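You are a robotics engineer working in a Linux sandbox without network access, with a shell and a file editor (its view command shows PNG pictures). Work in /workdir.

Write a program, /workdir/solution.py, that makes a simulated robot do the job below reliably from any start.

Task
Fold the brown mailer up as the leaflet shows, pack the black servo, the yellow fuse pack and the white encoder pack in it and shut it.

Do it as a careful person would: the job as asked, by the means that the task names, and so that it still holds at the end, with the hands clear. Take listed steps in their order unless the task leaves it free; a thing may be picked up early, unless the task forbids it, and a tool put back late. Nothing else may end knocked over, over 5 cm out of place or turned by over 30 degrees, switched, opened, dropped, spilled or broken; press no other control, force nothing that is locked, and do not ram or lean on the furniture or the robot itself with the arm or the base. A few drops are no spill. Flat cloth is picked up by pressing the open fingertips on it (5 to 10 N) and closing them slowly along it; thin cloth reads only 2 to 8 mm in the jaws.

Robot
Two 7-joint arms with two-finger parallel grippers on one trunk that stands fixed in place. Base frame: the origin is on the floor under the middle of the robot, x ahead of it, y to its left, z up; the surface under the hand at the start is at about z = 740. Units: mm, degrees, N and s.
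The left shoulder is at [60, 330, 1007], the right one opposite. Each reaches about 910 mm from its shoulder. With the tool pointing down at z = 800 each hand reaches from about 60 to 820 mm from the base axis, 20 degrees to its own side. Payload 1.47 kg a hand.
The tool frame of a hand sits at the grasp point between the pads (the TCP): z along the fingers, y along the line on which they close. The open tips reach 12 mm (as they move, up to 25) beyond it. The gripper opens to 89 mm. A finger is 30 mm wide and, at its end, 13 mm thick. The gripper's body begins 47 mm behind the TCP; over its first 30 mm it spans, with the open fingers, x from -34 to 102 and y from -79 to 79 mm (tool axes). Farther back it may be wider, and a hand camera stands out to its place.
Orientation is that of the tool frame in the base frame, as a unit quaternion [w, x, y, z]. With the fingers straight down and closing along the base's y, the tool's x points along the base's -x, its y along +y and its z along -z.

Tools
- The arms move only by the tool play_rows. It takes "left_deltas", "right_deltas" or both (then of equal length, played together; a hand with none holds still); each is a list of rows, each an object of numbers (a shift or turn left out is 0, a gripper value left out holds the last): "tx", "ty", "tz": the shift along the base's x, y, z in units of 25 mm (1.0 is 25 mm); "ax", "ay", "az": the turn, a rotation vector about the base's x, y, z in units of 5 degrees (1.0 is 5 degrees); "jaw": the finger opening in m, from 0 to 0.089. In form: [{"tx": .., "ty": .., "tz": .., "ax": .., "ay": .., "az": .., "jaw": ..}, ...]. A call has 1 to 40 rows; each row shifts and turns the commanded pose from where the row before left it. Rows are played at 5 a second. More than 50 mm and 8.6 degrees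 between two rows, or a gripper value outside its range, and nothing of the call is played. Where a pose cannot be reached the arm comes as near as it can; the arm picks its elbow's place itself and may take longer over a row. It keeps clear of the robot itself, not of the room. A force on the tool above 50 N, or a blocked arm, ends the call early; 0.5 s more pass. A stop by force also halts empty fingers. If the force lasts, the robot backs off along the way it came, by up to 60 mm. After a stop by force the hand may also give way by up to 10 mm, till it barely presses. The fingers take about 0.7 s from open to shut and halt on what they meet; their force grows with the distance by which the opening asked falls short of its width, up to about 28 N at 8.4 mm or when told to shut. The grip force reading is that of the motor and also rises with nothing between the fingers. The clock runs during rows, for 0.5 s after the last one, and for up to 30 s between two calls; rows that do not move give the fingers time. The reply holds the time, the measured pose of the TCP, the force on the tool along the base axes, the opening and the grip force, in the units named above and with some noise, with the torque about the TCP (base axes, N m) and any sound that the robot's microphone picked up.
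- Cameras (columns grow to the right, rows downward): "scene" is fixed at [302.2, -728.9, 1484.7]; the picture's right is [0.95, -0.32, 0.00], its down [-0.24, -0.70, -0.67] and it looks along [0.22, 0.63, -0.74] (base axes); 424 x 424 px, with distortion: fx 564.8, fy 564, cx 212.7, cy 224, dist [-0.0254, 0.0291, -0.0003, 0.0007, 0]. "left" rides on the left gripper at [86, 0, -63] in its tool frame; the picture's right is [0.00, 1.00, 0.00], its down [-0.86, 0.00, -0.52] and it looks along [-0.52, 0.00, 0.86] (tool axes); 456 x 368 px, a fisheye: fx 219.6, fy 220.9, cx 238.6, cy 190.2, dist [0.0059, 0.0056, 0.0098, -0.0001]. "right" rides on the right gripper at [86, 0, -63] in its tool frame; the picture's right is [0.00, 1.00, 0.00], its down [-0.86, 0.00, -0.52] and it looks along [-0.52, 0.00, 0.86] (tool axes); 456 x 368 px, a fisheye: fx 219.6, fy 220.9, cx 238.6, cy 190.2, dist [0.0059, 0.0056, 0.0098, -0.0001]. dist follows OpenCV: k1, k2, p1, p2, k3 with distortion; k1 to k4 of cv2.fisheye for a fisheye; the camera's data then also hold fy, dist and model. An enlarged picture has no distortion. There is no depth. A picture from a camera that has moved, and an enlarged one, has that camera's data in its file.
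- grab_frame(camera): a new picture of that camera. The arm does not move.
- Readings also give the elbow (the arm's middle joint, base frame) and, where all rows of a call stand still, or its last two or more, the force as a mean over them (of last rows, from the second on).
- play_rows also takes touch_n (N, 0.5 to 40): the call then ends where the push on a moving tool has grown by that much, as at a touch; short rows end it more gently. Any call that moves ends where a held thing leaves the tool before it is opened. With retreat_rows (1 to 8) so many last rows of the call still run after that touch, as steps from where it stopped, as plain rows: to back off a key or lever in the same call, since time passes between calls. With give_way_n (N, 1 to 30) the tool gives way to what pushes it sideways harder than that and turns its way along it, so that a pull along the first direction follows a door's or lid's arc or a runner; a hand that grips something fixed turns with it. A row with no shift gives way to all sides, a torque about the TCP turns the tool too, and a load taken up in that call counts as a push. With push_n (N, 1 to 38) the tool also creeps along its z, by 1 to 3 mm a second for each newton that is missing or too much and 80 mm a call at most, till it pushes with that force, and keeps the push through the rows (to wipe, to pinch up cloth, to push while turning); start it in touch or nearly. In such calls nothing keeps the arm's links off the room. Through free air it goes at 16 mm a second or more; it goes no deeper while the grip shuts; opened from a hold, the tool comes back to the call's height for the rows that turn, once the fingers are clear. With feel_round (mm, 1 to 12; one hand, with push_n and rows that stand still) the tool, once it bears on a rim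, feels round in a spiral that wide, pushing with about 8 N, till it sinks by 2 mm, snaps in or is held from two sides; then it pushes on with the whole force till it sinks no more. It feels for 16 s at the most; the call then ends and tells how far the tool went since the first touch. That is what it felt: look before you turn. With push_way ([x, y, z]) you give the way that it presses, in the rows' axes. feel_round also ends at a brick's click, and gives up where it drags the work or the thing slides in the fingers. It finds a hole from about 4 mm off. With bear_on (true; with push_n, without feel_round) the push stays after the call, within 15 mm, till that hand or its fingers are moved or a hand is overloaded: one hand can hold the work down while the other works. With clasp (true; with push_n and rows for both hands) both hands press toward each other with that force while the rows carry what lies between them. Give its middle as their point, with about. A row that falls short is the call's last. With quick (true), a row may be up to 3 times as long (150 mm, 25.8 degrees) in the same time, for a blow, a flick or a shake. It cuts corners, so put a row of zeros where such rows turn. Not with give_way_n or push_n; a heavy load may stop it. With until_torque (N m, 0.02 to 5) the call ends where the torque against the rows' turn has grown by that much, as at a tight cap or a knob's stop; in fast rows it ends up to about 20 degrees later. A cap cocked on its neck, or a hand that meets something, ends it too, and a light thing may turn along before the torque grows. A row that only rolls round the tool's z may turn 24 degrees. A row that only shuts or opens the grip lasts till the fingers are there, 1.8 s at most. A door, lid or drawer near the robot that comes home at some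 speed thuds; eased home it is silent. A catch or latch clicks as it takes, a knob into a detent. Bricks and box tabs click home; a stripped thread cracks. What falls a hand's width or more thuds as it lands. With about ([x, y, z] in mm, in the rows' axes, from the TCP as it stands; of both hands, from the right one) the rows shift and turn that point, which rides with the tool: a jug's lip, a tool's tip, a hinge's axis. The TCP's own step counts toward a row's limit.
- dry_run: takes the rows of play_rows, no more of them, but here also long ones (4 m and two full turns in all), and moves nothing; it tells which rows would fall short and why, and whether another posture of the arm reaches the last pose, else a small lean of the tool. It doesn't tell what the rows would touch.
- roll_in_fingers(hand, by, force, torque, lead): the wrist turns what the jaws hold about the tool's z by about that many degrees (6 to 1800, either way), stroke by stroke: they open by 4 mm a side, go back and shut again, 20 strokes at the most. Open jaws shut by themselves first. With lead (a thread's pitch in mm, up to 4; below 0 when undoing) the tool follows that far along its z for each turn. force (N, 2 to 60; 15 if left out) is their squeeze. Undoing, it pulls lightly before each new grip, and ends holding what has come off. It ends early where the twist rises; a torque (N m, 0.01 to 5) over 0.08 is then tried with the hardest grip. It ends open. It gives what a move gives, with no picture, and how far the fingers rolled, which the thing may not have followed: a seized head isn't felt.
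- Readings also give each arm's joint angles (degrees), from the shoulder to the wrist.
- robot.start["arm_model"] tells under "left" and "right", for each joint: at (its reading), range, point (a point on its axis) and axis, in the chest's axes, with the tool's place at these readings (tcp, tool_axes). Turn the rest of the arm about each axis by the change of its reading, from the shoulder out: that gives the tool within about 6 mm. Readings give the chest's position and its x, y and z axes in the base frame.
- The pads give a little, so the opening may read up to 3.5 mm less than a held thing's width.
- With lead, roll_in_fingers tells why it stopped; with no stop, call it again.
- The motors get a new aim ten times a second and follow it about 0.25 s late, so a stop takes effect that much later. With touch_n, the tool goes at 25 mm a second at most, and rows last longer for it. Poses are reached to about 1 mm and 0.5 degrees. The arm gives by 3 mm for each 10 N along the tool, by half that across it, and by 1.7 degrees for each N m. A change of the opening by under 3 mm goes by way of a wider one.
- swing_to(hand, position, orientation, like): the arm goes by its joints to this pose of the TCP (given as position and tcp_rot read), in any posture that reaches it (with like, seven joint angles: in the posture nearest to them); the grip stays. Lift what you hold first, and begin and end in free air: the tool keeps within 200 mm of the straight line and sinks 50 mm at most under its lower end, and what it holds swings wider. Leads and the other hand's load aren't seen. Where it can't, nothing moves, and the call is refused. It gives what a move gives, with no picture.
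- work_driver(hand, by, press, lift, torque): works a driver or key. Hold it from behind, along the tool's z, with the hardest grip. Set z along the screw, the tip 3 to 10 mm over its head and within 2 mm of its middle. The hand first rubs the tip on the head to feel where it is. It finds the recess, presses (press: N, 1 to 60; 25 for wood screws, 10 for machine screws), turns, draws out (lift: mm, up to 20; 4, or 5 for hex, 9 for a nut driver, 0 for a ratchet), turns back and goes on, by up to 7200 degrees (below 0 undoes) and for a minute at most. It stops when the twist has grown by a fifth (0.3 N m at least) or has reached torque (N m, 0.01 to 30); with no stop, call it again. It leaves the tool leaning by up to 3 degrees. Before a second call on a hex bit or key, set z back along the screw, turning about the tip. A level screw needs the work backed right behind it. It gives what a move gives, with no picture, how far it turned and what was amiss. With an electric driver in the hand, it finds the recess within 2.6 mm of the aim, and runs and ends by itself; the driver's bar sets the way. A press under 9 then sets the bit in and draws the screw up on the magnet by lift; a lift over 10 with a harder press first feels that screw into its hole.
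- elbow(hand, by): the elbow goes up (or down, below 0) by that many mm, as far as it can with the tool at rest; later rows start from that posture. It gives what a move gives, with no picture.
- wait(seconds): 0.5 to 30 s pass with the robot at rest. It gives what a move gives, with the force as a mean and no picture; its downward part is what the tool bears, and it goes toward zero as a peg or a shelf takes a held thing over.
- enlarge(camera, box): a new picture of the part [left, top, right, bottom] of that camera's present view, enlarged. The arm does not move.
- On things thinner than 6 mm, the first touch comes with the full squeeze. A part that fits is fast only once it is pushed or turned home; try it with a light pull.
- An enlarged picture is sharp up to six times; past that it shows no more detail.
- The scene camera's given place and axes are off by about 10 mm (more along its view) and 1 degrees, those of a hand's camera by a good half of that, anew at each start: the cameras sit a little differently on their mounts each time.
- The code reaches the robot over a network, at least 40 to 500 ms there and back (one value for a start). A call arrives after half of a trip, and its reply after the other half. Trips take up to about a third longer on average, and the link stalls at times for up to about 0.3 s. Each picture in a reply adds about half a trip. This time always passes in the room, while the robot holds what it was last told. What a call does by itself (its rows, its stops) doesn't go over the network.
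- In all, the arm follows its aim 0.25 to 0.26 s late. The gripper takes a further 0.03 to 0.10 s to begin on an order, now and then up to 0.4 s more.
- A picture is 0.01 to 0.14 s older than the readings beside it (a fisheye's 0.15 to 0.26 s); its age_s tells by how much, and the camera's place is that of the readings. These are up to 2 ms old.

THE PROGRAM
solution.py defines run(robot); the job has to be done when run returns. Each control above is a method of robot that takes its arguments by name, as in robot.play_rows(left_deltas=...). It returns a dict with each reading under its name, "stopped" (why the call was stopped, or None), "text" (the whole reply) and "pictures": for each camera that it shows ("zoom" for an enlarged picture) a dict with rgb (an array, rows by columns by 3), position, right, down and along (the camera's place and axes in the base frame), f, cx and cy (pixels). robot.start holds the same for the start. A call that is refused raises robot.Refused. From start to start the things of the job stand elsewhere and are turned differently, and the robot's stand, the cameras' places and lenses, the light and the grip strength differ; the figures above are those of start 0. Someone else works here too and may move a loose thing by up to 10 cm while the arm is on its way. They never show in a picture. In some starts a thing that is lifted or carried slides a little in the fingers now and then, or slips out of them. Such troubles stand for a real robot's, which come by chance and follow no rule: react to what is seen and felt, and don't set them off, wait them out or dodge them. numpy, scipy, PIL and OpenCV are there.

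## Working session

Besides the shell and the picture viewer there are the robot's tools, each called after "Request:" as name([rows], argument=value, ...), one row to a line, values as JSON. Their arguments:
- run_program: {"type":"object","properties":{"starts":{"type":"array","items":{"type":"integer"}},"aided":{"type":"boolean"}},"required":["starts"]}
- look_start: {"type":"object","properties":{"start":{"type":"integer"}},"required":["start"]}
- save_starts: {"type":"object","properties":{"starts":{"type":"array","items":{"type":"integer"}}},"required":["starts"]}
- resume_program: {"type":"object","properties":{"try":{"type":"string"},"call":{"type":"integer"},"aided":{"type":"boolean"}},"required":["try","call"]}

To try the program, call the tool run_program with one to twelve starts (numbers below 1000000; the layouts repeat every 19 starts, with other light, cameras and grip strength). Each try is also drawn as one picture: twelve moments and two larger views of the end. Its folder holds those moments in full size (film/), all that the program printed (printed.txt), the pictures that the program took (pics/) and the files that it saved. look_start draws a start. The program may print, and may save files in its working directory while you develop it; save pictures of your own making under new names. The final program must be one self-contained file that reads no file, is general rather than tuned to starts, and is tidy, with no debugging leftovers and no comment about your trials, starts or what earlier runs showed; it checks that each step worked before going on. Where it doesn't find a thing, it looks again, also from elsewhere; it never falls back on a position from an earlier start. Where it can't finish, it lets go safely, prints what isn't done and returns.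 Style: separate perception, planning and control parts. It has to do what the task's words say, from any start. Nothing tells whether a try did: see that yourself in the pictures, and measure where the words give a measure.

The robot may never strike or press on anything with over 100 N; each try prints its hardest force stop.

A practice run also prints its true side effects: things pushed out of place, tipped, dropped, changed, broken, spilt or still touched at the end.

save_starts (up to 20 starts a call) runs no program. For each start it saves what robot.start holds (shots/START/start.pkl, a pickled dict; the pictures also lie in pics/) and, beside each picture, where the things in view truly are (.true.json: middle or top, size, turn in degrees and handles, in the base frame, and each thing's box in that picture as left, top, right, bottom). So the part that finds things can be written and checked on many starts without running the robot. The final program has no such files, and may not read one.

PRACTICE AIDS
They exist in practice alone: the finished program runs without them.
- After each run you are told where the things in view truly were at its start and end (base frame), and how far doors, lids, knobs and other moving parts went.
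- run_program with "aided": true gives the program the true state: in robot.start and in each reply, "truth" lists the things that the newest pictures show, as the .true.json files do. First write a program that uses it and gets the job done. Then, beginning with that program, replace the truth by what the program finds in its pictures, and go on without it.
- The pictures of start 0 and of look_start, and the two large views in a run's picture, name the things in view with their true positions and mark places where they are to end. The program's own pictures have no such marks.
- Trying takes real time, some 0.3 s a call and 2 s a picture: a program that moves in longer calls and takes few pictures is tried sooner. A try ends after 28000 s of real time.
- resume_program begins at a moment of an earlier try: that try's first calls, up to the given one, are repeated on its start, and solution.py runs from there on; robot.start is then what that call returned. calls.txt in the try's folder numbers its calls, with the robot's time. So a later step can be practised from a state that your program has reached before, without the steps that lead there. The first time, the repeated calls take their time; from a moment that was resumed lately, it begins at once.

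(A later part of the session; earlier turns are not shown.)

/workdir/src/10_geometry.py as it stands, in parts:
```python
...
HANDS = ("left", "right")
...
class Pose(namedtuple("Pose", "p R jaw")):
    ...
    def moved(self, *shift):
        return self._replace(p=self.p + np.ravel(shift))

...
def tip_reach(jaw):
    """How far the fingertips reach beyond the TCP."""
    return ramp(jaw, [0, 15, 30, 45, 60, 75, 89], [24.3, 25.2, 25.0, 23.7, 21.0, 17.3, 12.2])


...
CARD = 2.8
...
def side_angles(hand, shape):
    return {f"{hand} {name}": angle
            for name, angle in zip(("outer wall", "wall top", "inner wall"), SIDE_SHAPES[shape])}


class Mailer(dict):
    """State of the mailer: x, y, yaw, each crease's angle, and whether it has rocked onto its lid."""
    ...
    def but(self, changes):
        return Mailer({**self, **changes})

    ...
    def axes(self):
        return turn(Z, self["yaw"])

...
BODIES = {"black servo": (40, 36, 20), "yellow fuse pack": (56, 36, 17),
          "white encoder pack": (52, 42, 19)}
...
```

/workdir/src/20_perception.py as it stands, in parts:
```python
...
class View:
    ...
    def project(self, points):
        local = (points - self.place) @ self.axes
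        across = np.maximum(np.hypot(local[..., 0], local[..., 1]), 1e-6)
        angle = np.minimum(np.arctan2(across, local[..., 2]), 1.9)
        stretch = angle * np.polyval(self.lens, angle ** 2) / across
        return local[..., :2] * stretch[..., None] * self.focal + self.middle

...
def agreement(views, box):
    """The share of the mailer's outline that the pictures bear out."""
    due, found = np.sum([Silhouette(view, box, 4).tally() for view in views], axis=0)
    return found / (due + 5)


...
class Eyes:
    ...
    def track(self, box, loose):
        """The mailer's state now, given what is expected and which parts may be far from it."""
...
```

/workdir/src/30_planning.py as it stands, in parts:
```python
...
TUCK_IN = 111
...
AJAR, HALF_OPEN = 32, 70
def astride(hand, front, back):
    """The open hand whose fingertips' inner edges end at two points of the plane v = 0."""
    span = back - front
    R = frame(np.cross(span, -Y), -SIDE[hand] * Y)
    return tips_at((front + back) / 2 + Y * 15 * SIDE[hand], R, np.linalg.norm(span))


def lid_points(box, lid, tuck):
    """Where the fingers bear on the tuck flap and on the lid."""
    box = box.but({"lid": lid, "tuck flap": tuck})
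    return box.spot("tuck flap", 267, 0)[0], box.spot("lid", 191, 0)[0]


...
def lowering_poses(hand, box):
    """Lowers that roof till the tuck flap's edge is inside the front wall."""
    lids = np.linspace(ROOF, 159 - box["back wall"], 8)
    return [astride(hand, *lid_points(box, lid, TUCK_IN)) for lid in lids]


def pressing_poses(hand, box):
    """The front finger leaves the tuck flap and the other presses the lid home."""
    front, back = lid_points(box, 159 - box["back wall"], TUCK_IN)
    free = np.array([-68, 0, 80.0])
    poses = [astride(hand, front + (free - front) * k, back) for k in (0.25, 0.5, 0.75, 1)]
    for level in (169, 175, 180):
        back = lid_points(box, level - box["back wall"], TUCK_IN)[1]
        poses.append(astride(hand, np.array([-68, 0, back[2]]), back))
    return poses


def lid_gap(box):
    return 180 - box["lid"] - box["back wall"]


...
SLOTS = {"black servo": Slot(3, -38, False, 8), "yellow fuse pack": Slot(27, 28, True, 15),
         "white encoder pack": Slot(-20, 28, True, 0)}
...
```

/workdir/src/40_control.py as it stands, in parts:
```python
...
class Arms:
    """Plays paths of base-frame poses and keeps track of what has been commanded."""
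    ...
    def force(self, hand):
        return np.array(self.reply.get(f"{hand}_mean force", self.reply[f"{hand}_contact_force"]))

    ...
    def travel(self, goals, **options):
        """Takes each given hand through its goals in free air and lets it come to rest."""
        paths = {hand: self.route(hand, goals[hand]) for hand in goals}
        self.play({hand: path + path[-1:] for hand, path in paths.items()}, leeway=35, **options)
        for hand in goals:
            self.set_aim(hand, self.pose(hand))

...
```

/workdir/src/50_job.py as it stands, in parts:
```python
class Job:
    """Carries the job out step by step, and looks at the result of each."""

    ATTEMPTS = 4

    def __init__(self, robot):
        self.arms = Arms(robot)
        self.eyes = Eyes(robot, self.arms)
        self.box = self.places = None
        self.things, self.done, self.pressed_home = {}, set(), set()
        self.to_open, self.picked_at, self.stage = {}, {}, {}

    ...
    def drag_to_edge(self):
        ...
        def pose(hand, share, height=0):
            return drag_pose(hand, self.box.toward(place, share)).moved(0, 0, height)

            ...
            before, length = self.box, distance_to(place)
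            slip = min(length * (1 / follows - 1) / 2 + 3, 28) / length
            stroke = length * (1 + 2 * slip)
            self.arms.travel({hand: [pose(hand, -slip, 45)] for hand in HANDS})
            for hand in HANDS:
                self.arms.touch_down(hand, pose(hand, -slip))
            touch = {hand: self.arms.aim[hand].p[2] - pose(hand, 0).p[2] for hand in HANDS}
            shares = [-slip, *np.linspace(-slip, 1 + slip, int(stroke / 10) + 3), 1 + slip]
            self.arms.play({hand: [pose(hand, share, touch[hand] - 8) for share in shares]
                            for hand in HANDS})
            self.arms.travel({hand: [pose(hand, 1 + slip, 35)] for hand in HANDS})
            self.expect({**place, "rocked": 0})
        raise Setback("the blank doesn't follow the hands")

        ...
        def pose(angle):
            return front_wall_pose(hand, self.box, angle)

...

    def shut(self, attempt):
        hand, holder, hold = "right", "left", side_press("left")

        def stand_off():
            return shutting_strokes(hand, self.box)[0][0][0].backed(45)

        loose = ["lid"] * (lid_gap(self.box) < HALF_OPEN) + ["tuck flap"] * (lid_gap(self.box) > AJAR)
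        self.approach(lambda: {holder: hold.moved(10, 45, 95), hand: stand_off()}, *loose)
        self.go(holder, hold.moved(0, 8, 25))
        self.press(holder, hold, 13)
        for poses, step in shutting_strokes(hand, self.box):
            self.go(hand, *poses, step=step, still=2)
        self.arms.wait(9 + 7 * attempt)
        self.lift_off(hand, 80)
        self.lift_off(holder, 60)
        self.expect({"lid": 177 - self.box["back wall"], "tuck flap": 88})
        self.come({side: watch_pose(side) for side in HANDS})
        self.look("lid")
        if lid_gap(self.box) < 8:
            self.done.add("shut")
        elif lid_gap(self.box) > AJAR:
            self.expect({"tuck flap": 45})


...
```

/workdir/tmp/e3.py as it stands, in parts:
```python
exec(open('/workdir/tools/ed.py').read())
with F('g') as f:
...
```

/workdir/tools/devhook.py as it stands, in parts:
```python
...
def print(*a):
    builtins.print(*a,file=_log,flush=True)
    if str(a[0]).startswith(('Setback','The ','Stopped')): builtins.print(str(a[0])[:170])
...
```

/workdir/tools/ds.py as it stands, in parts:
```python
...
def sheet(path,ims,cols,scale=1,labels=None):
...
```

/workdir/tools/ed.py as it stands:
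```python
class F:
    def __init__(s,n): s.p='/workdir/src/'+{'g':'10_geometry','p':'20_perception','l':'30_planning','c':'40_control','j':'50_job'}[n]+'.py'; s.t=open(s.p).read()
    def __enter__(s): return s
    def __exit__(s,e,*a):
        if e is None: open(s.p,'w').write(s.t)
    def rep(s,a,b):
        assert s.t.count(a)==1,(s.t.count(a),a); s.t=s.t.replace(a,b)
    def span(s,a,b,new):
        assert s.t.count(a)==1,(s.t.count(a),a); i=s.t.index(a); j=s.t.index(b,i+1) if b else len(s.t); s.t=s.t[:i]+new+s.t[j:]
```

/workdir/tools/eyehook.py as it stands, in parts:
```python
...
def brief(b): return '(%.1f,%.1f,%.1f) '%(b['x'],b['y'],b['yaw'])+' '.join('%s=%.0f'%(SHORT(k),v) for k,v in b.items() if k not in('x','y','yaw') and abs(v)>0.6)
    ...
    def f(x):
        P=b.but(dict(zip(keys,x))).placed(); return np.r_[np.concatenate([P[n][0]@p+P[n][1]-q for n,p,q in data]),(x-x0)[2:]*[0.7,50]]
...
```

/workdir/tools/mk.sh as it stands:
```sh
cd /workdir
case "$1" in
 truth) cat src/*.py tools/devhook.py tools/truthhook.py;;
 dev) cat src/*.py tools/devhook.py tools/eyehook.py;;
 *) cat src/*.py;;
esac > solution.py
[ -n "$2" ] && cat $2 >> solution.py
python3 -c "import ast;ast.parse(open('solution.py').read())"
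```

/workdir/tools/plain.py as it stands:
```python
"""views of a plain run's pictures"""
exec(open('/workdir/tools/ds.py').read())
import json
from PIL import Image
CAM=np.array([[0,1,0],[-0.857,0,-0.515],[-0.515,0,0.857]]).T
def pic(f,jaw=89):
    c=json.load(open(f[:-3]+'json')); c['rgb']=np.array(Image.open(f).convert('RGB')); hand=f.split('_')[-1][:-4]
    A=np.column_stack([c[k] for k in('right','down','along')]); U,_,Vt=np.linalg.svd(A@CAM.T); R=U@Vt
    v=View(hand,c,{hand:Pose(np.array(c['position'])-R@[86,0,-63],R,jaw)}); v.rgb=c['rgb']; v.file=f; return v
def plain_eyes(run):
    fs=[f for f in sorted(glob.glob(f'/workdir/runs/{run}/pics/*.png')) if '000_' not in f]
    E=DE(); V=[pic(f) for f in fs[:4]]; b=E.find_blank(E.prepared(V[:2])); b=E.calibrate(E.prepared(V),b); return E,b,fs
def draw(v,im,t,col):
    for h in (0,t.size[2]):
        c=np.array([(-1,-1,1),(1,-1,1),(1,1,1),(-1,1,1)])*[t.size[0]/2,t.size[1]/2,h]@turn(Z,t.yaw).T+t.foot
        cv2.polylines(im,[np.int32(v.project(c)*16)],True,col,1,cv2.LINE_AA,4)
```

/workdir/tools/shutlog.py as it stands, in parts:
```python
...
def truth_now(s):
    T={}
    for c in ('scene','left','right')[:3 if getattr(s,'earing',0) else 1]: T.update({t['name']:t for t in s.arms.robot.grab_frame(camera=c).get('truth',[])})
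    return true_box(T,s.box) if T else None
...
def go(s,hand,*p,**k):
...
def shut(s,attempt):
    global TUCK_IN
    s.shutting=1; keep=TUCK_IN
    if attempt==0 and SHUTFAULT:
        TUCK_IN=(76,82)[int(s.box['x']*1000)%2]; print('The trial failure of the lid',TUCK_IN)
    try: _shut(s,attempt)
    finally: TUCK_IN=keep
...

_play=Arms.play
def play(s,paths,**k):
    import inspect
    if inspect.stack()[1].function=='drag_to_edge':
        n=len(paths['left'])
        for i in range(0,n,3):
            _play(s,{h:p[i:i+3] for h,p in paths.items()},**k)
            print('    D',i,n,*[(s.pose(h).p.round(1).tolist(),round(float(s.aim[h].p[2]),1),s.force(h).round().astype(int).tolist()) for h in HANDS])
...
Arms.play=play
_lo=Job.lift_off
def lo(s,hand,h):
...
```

```bash
cd /workdir; cat > tmp/l.py <<'E'
exec(open('/workdir/tools/plain.py').read())
E,b,fs=plain_eyes('068_start122')
base=Mailer({'x':485,'y':-18,'yaw':0,'front wall':86,'back wall':86,**side_angles('left','standing'),**side_angles('right','standing'),**{f'{h} {e} ear':89.5 for h in HANDS for e in('front','back')}})
ims=[];lab=[]
W={'left lid wing':92,'right lid wing':92}
for (k,ch,loose) in ((421,{},()),(490,{**W,'tuck flap':47,'back wall':84},('tuck flap',)),(513,{**W,'tuck flap':50,'lid':35,'back wall':84},('lid','tuck flap')),(523,{**W,'tuck flap':50,'lid':35,'back wall':84},('lid','tuck flap')),(545,{**W,'tuck flap':50,'lid':35,'back wall':84},('lid','tuck flap')),(555,{**W,'tuck flap':50,'lid':35,'back wall':84},('lid','tuck flap')),(578,{**W,'tuck flap':88,'lid':93,'back wall':84},('lid',))):
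    E.cur=[pic(f'/workdir/runs/068_start122/pics/{k}_left.png',0),pic(f'/workdir/runs/068_start122/pics/{k+1}_right.png',0)]
    b=E.track(base.but(ch),loose); base=base.but({q:b[q] for q in('x','y','yaw')}); print(k,'%.2f'%agreement(E.cur,b),brief({q:b[q] for q in('x','y','yaw','back wall','front wall','lid','tuck flap')}))
    if k in(523,555): continue
    for v in E.cur:
        im=cv2.resize(np.uint8(255*(v.rgb/255)**0.6),None,fx=3,fy=3,interpolation=cv2.INTER_CUBIC)
        for n,s in SLOTS.items():
            a,c,h=BODIES[n]; du,dv=(c,a) if s.lengthwise else (a,c)
            P=np.array([(s.u+i*du/2,s.v+j*dv/2,h+CARD) for i,j in((-1,-1),(1,-1),(1,1),(-1,1))])@b.axes.T+b.origin
            cv2.polylines(im,[np.int32((v.project(P)*3+1)*16)],True,(0,255,255),1,cv2.LINE_AA,4)
        p=(v.project(b.origin+Z*35)*3).astype(int); x,y=np.clip(p[0]-200,0,1368-400),np.clip(p[1]-200,0,1104-400)
        ims.append(im[y:y+400,x:x+400]); lab.append(f'{k} {v.hand}')
sheet('/workdir/tmp/s.png',ims,4,1,lab)
E
python3 tmp/l.py
```

```text
421 0.95 (479.8,-18.0,-0.5) bw=87 fw=85
490 0.96 (487.1,-17.7,1.0) bw=84 fw=88 tuck=50
513 0.99 (485.2,-19.3,0.1) bw=90 fw=87 lid=53 tuck=53
523 0.98 (484.6,-18.7,-0.0) bw=89 fw=87 lid=54 tuck=45
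545 0.98 (494.5,-24.6,5.8) bw=87 fw=86 lid=56 tuck=54
555 0.97 (495.9,-23.4,5.7) bw=88 fw=87 lid=55 tuck=54
578 0.97 (496.7,-25.5,6.4) bw=83 fw=86 lid=90 tuck=88
```

View /workdir/tmp/s.png

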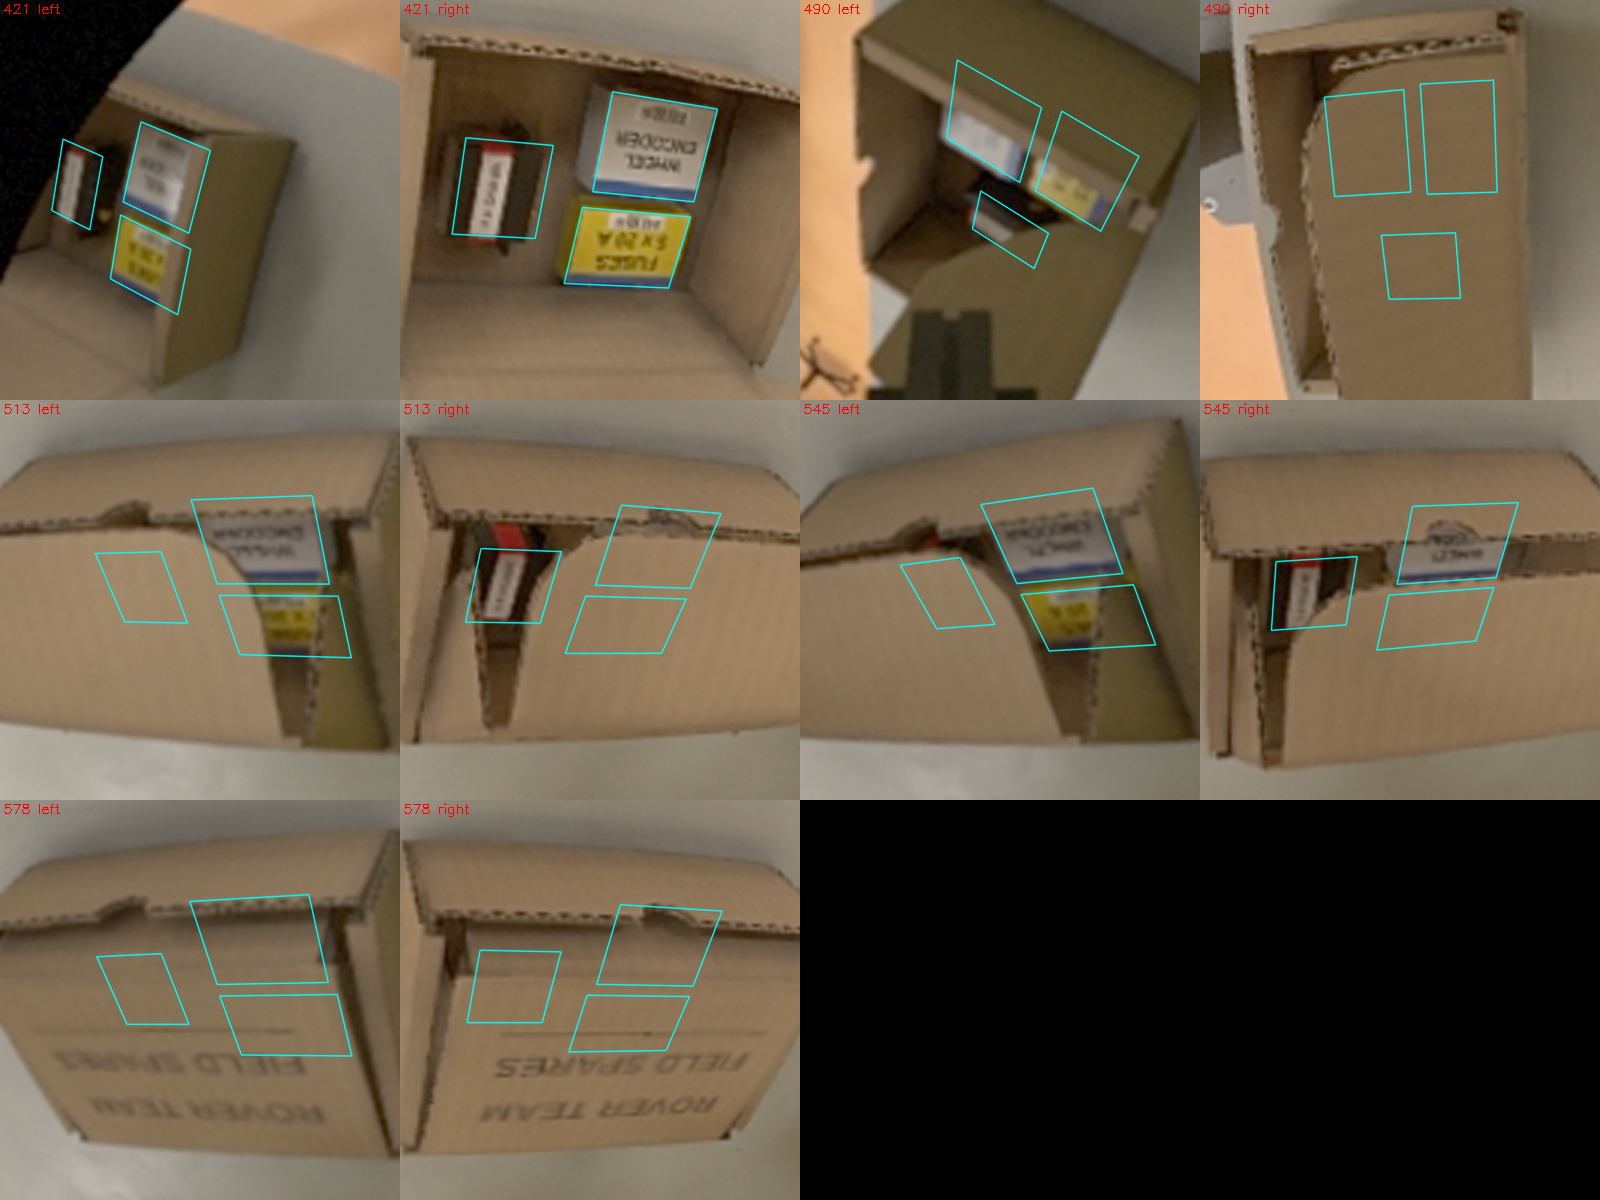

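```bash
cd /workdir; cat > tmp/p.py <<'E'
exec(open('/workdir/tools/ed.py').read())
with F('l') as f:
    f.rep('''    """The front finger leaves the tuck flap and the other presses the lid home."""
    front, back = lid_points(box, 159 - box["back wall"], TUCK_IN)
    free = np.array([-68, 0, 80.0])
    poses = [astride(hand, front + (free - front) * k, back) for k in (0.25, 0.5, 0.75, 1)]
    for level in (169, 175, 180):
        back = lid_points(box, level - box["back wall"], TUCK_IN)[1]
        poses.append(astride(hand, np.array([-68, 0, back[2]]), back))
    return poses
''','''    """The lid goes deeper while the front finger leaves the tuck flap; then it is pressed home."""
    def back(level):
        return lid_points(box, level - box["back wall"], TUCK_IN)[1]

    front, free = lid_points(box, 159 - box["back wall"], TUCK_IN)[0], np.array([-68, 0, 80.0])
    leaving = [astride(hand, front + (free - front) * k, back(level))
               for k, level in ((0.05, 163), (0.3, 166), (0.65, 167), (1, 167))]
    return leaving + [astride(hand, np.array([-68, 0, back(level)[2]]), back(level))
                      for level in (171, 176, 181.5)]
''')
with F('j') as f:
    f.rep('''            self.arms.play({hand: [pose(hand, share, touch[hand] - 8) for share in shares]
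                            for hand in HANDS})
            self.arms.travel({hand: [pose(hand, 1 + slip, 35)] for hand in HANDS})
''','''            if self.arms.play({hand: [pose(hand, share, touch[hand] - 8) for share in shares]
                               for hand in HANDS}, touch_n=30):
                stroke = None
            self.arms.travel({hand: [self.arms.aim[hand].moved(0, 0, 43)] for hand in HANDS})
''')
    f.rep('''    def shut(self, attempt):
''','''    def shut(self, attempt):
        """A small gap may be the pictures' error; it passes only after the lid is pressed once more."""
''')
    f.rep('''        self.go(holder, hold.moved(0, 8, 25))
''','''        allowed_gap = 7 if lid_gap(self.box) < AJAR else 3
        self.go(holder, hold.moved(0, 8, 25))
''')
    f.rep("if lid_gap(self.box) < 8:","if lid_gap(self.box) < allowed_gap:")
    f.rep("ATTEMPTS = 4","ATTEMPTS = 5")
E
python3 tmp/p.py; grep -n "attempt" src/50_job.py | grep -v "def \|arguments"
python3 - <<'E'
s=open('/workdir/tools/shutlog.py').read()
a=s.index("_play=Arms.play"); b=s.index("_lo=Job.lift_off")
s=s[:a]+'''_play=Arms.play
def play(s,paths,**k):
    r=_play(s,paths,**k)
    if k.get('touch_n')==30: print('    D',r,len(paths['left']),[s.force(h).round().astype(int).tolist() for h in HANDS])
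    return r
Arms.play=play
'''+s[b:]
s=s.replace("[:3 if getattr(s,'earing',0) else 1]","")
open('/workdir/tools/shutlog.py','w').write(s)
E
cat > tmp/e.py <<'E'
exec(open('/workdir/tools/ds.py').read())
b=Mailer({'x':0,'y':0,'yaw':0,'back wall':84,'front wall':86})
for p in lowering_poses('right',b)[-1:]+pressing_poses('right',b):
    tip=p.p+p.R[:,2]*tip_reach(p.jaw); f=[tip+p.R[:,1]*s*(p.jaw/2+d) for s in (1,-1) for d in (0,6.5)]
    print(np.round(p.jaw,1),np.round(np.degrees(np.arctan2(p.R[0,2],-p.R[2,2]))),[q[[0,2]].round().tolist() for q in f])
E
python3 tmp/e.py
```

```text
49:        for attempt in range(self.ATTEMPTS):
51:                if attempt and "survey" in self.done:
61:            print(f"The attempt to {what} didn't take.")
173:        self.bring({hand: overview_pose(hand, 400 + 50 * attempt) for hand in HANDS})
190:        for name in blocking()[::-1 if attempt % 2 else 1]:
251:        start, peak = lift_pose("left", 0), 72 + 5 * attempt
273:        self.arms.wait(5 + 3 * attempt)
306:        self.go(hand, *sweep(pose, 90, 136 + 3 * attempt), step=25, still=20)
572:            if attempt and np.linalg.norm(other.foot - self.things[name].foot) < 85:
627:        self.go(hand, *sweep(pose, self.box["tuck flap"], 102 + 4 * attempt), step=15, still=12)
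649:        self.arms.wait(9 + 7 * attempt)
45.4 34.0 [[-4.0, 91.0], [1.0, 95.0], [-42.0, 65.0], [-47.0, 62.0]]
42.2 29.0 [[-6.0, 86.0], [-0.0, 90.0], [-43.0, 66.0], [-49.0, 63.0]]
44.5 17.0 [[-7.0, 83.0], [-1.0, 85.0], [-49.0, 70.0], [-56.0, 68.0]]
51.9 7.0 [[-7.0, 82.0], [-1.0, 82.0], [-59.0, 75.0], [-65.0, 74.0]]
60.8 2.0 [[-7.0, 82.0], [-1.0, 82.0], [-68.0, 80.0], [-74.0, 80.0]]
59.7 0.0 [[-8.0, 77.0], [-2.0, 77.0], [-68.0, 77.0], [-74.0, 77.0]]
58.9 0.0 [[-9.0, 70.0], [-3.0, 70.0], [-68.0, 70.0], [-74.0, 70.0]]
58.6 0.0 [[-9.0, 64.0], [-3.0, 64.0], [-68.0, 64.0], [-74.0, 64.0]]
```

```bash
cd /workdir; cat > tmp/p.py <<'E'
exec(open('/workdir/tools/ed.py').read())
with F('j') as f:
    f.rep("9 + 7 * attempt","9 + 5 * attempt"); f.rep("400 + 50 * attempt","400 + 40 * attempt")
    f.rep("72 + 5 * attempt","72 + 4 * attempt"); f.rep("102 + 4 * attempt","102 + 3 * attempt")
E
python3 tmp/p.py; cat >> tools/shutlog.py <<'E'
_shut2=Job.shut
def shut2(s,attempt):
    _shut2(s,attempt)
    if attempt==0 and int(s.box['y']*1000)%2: s.done.discard('shut')
Job.shut=shut2
E
sh tools/mk.sh dev tools/shutlog.py
```

```text
(no output)
```

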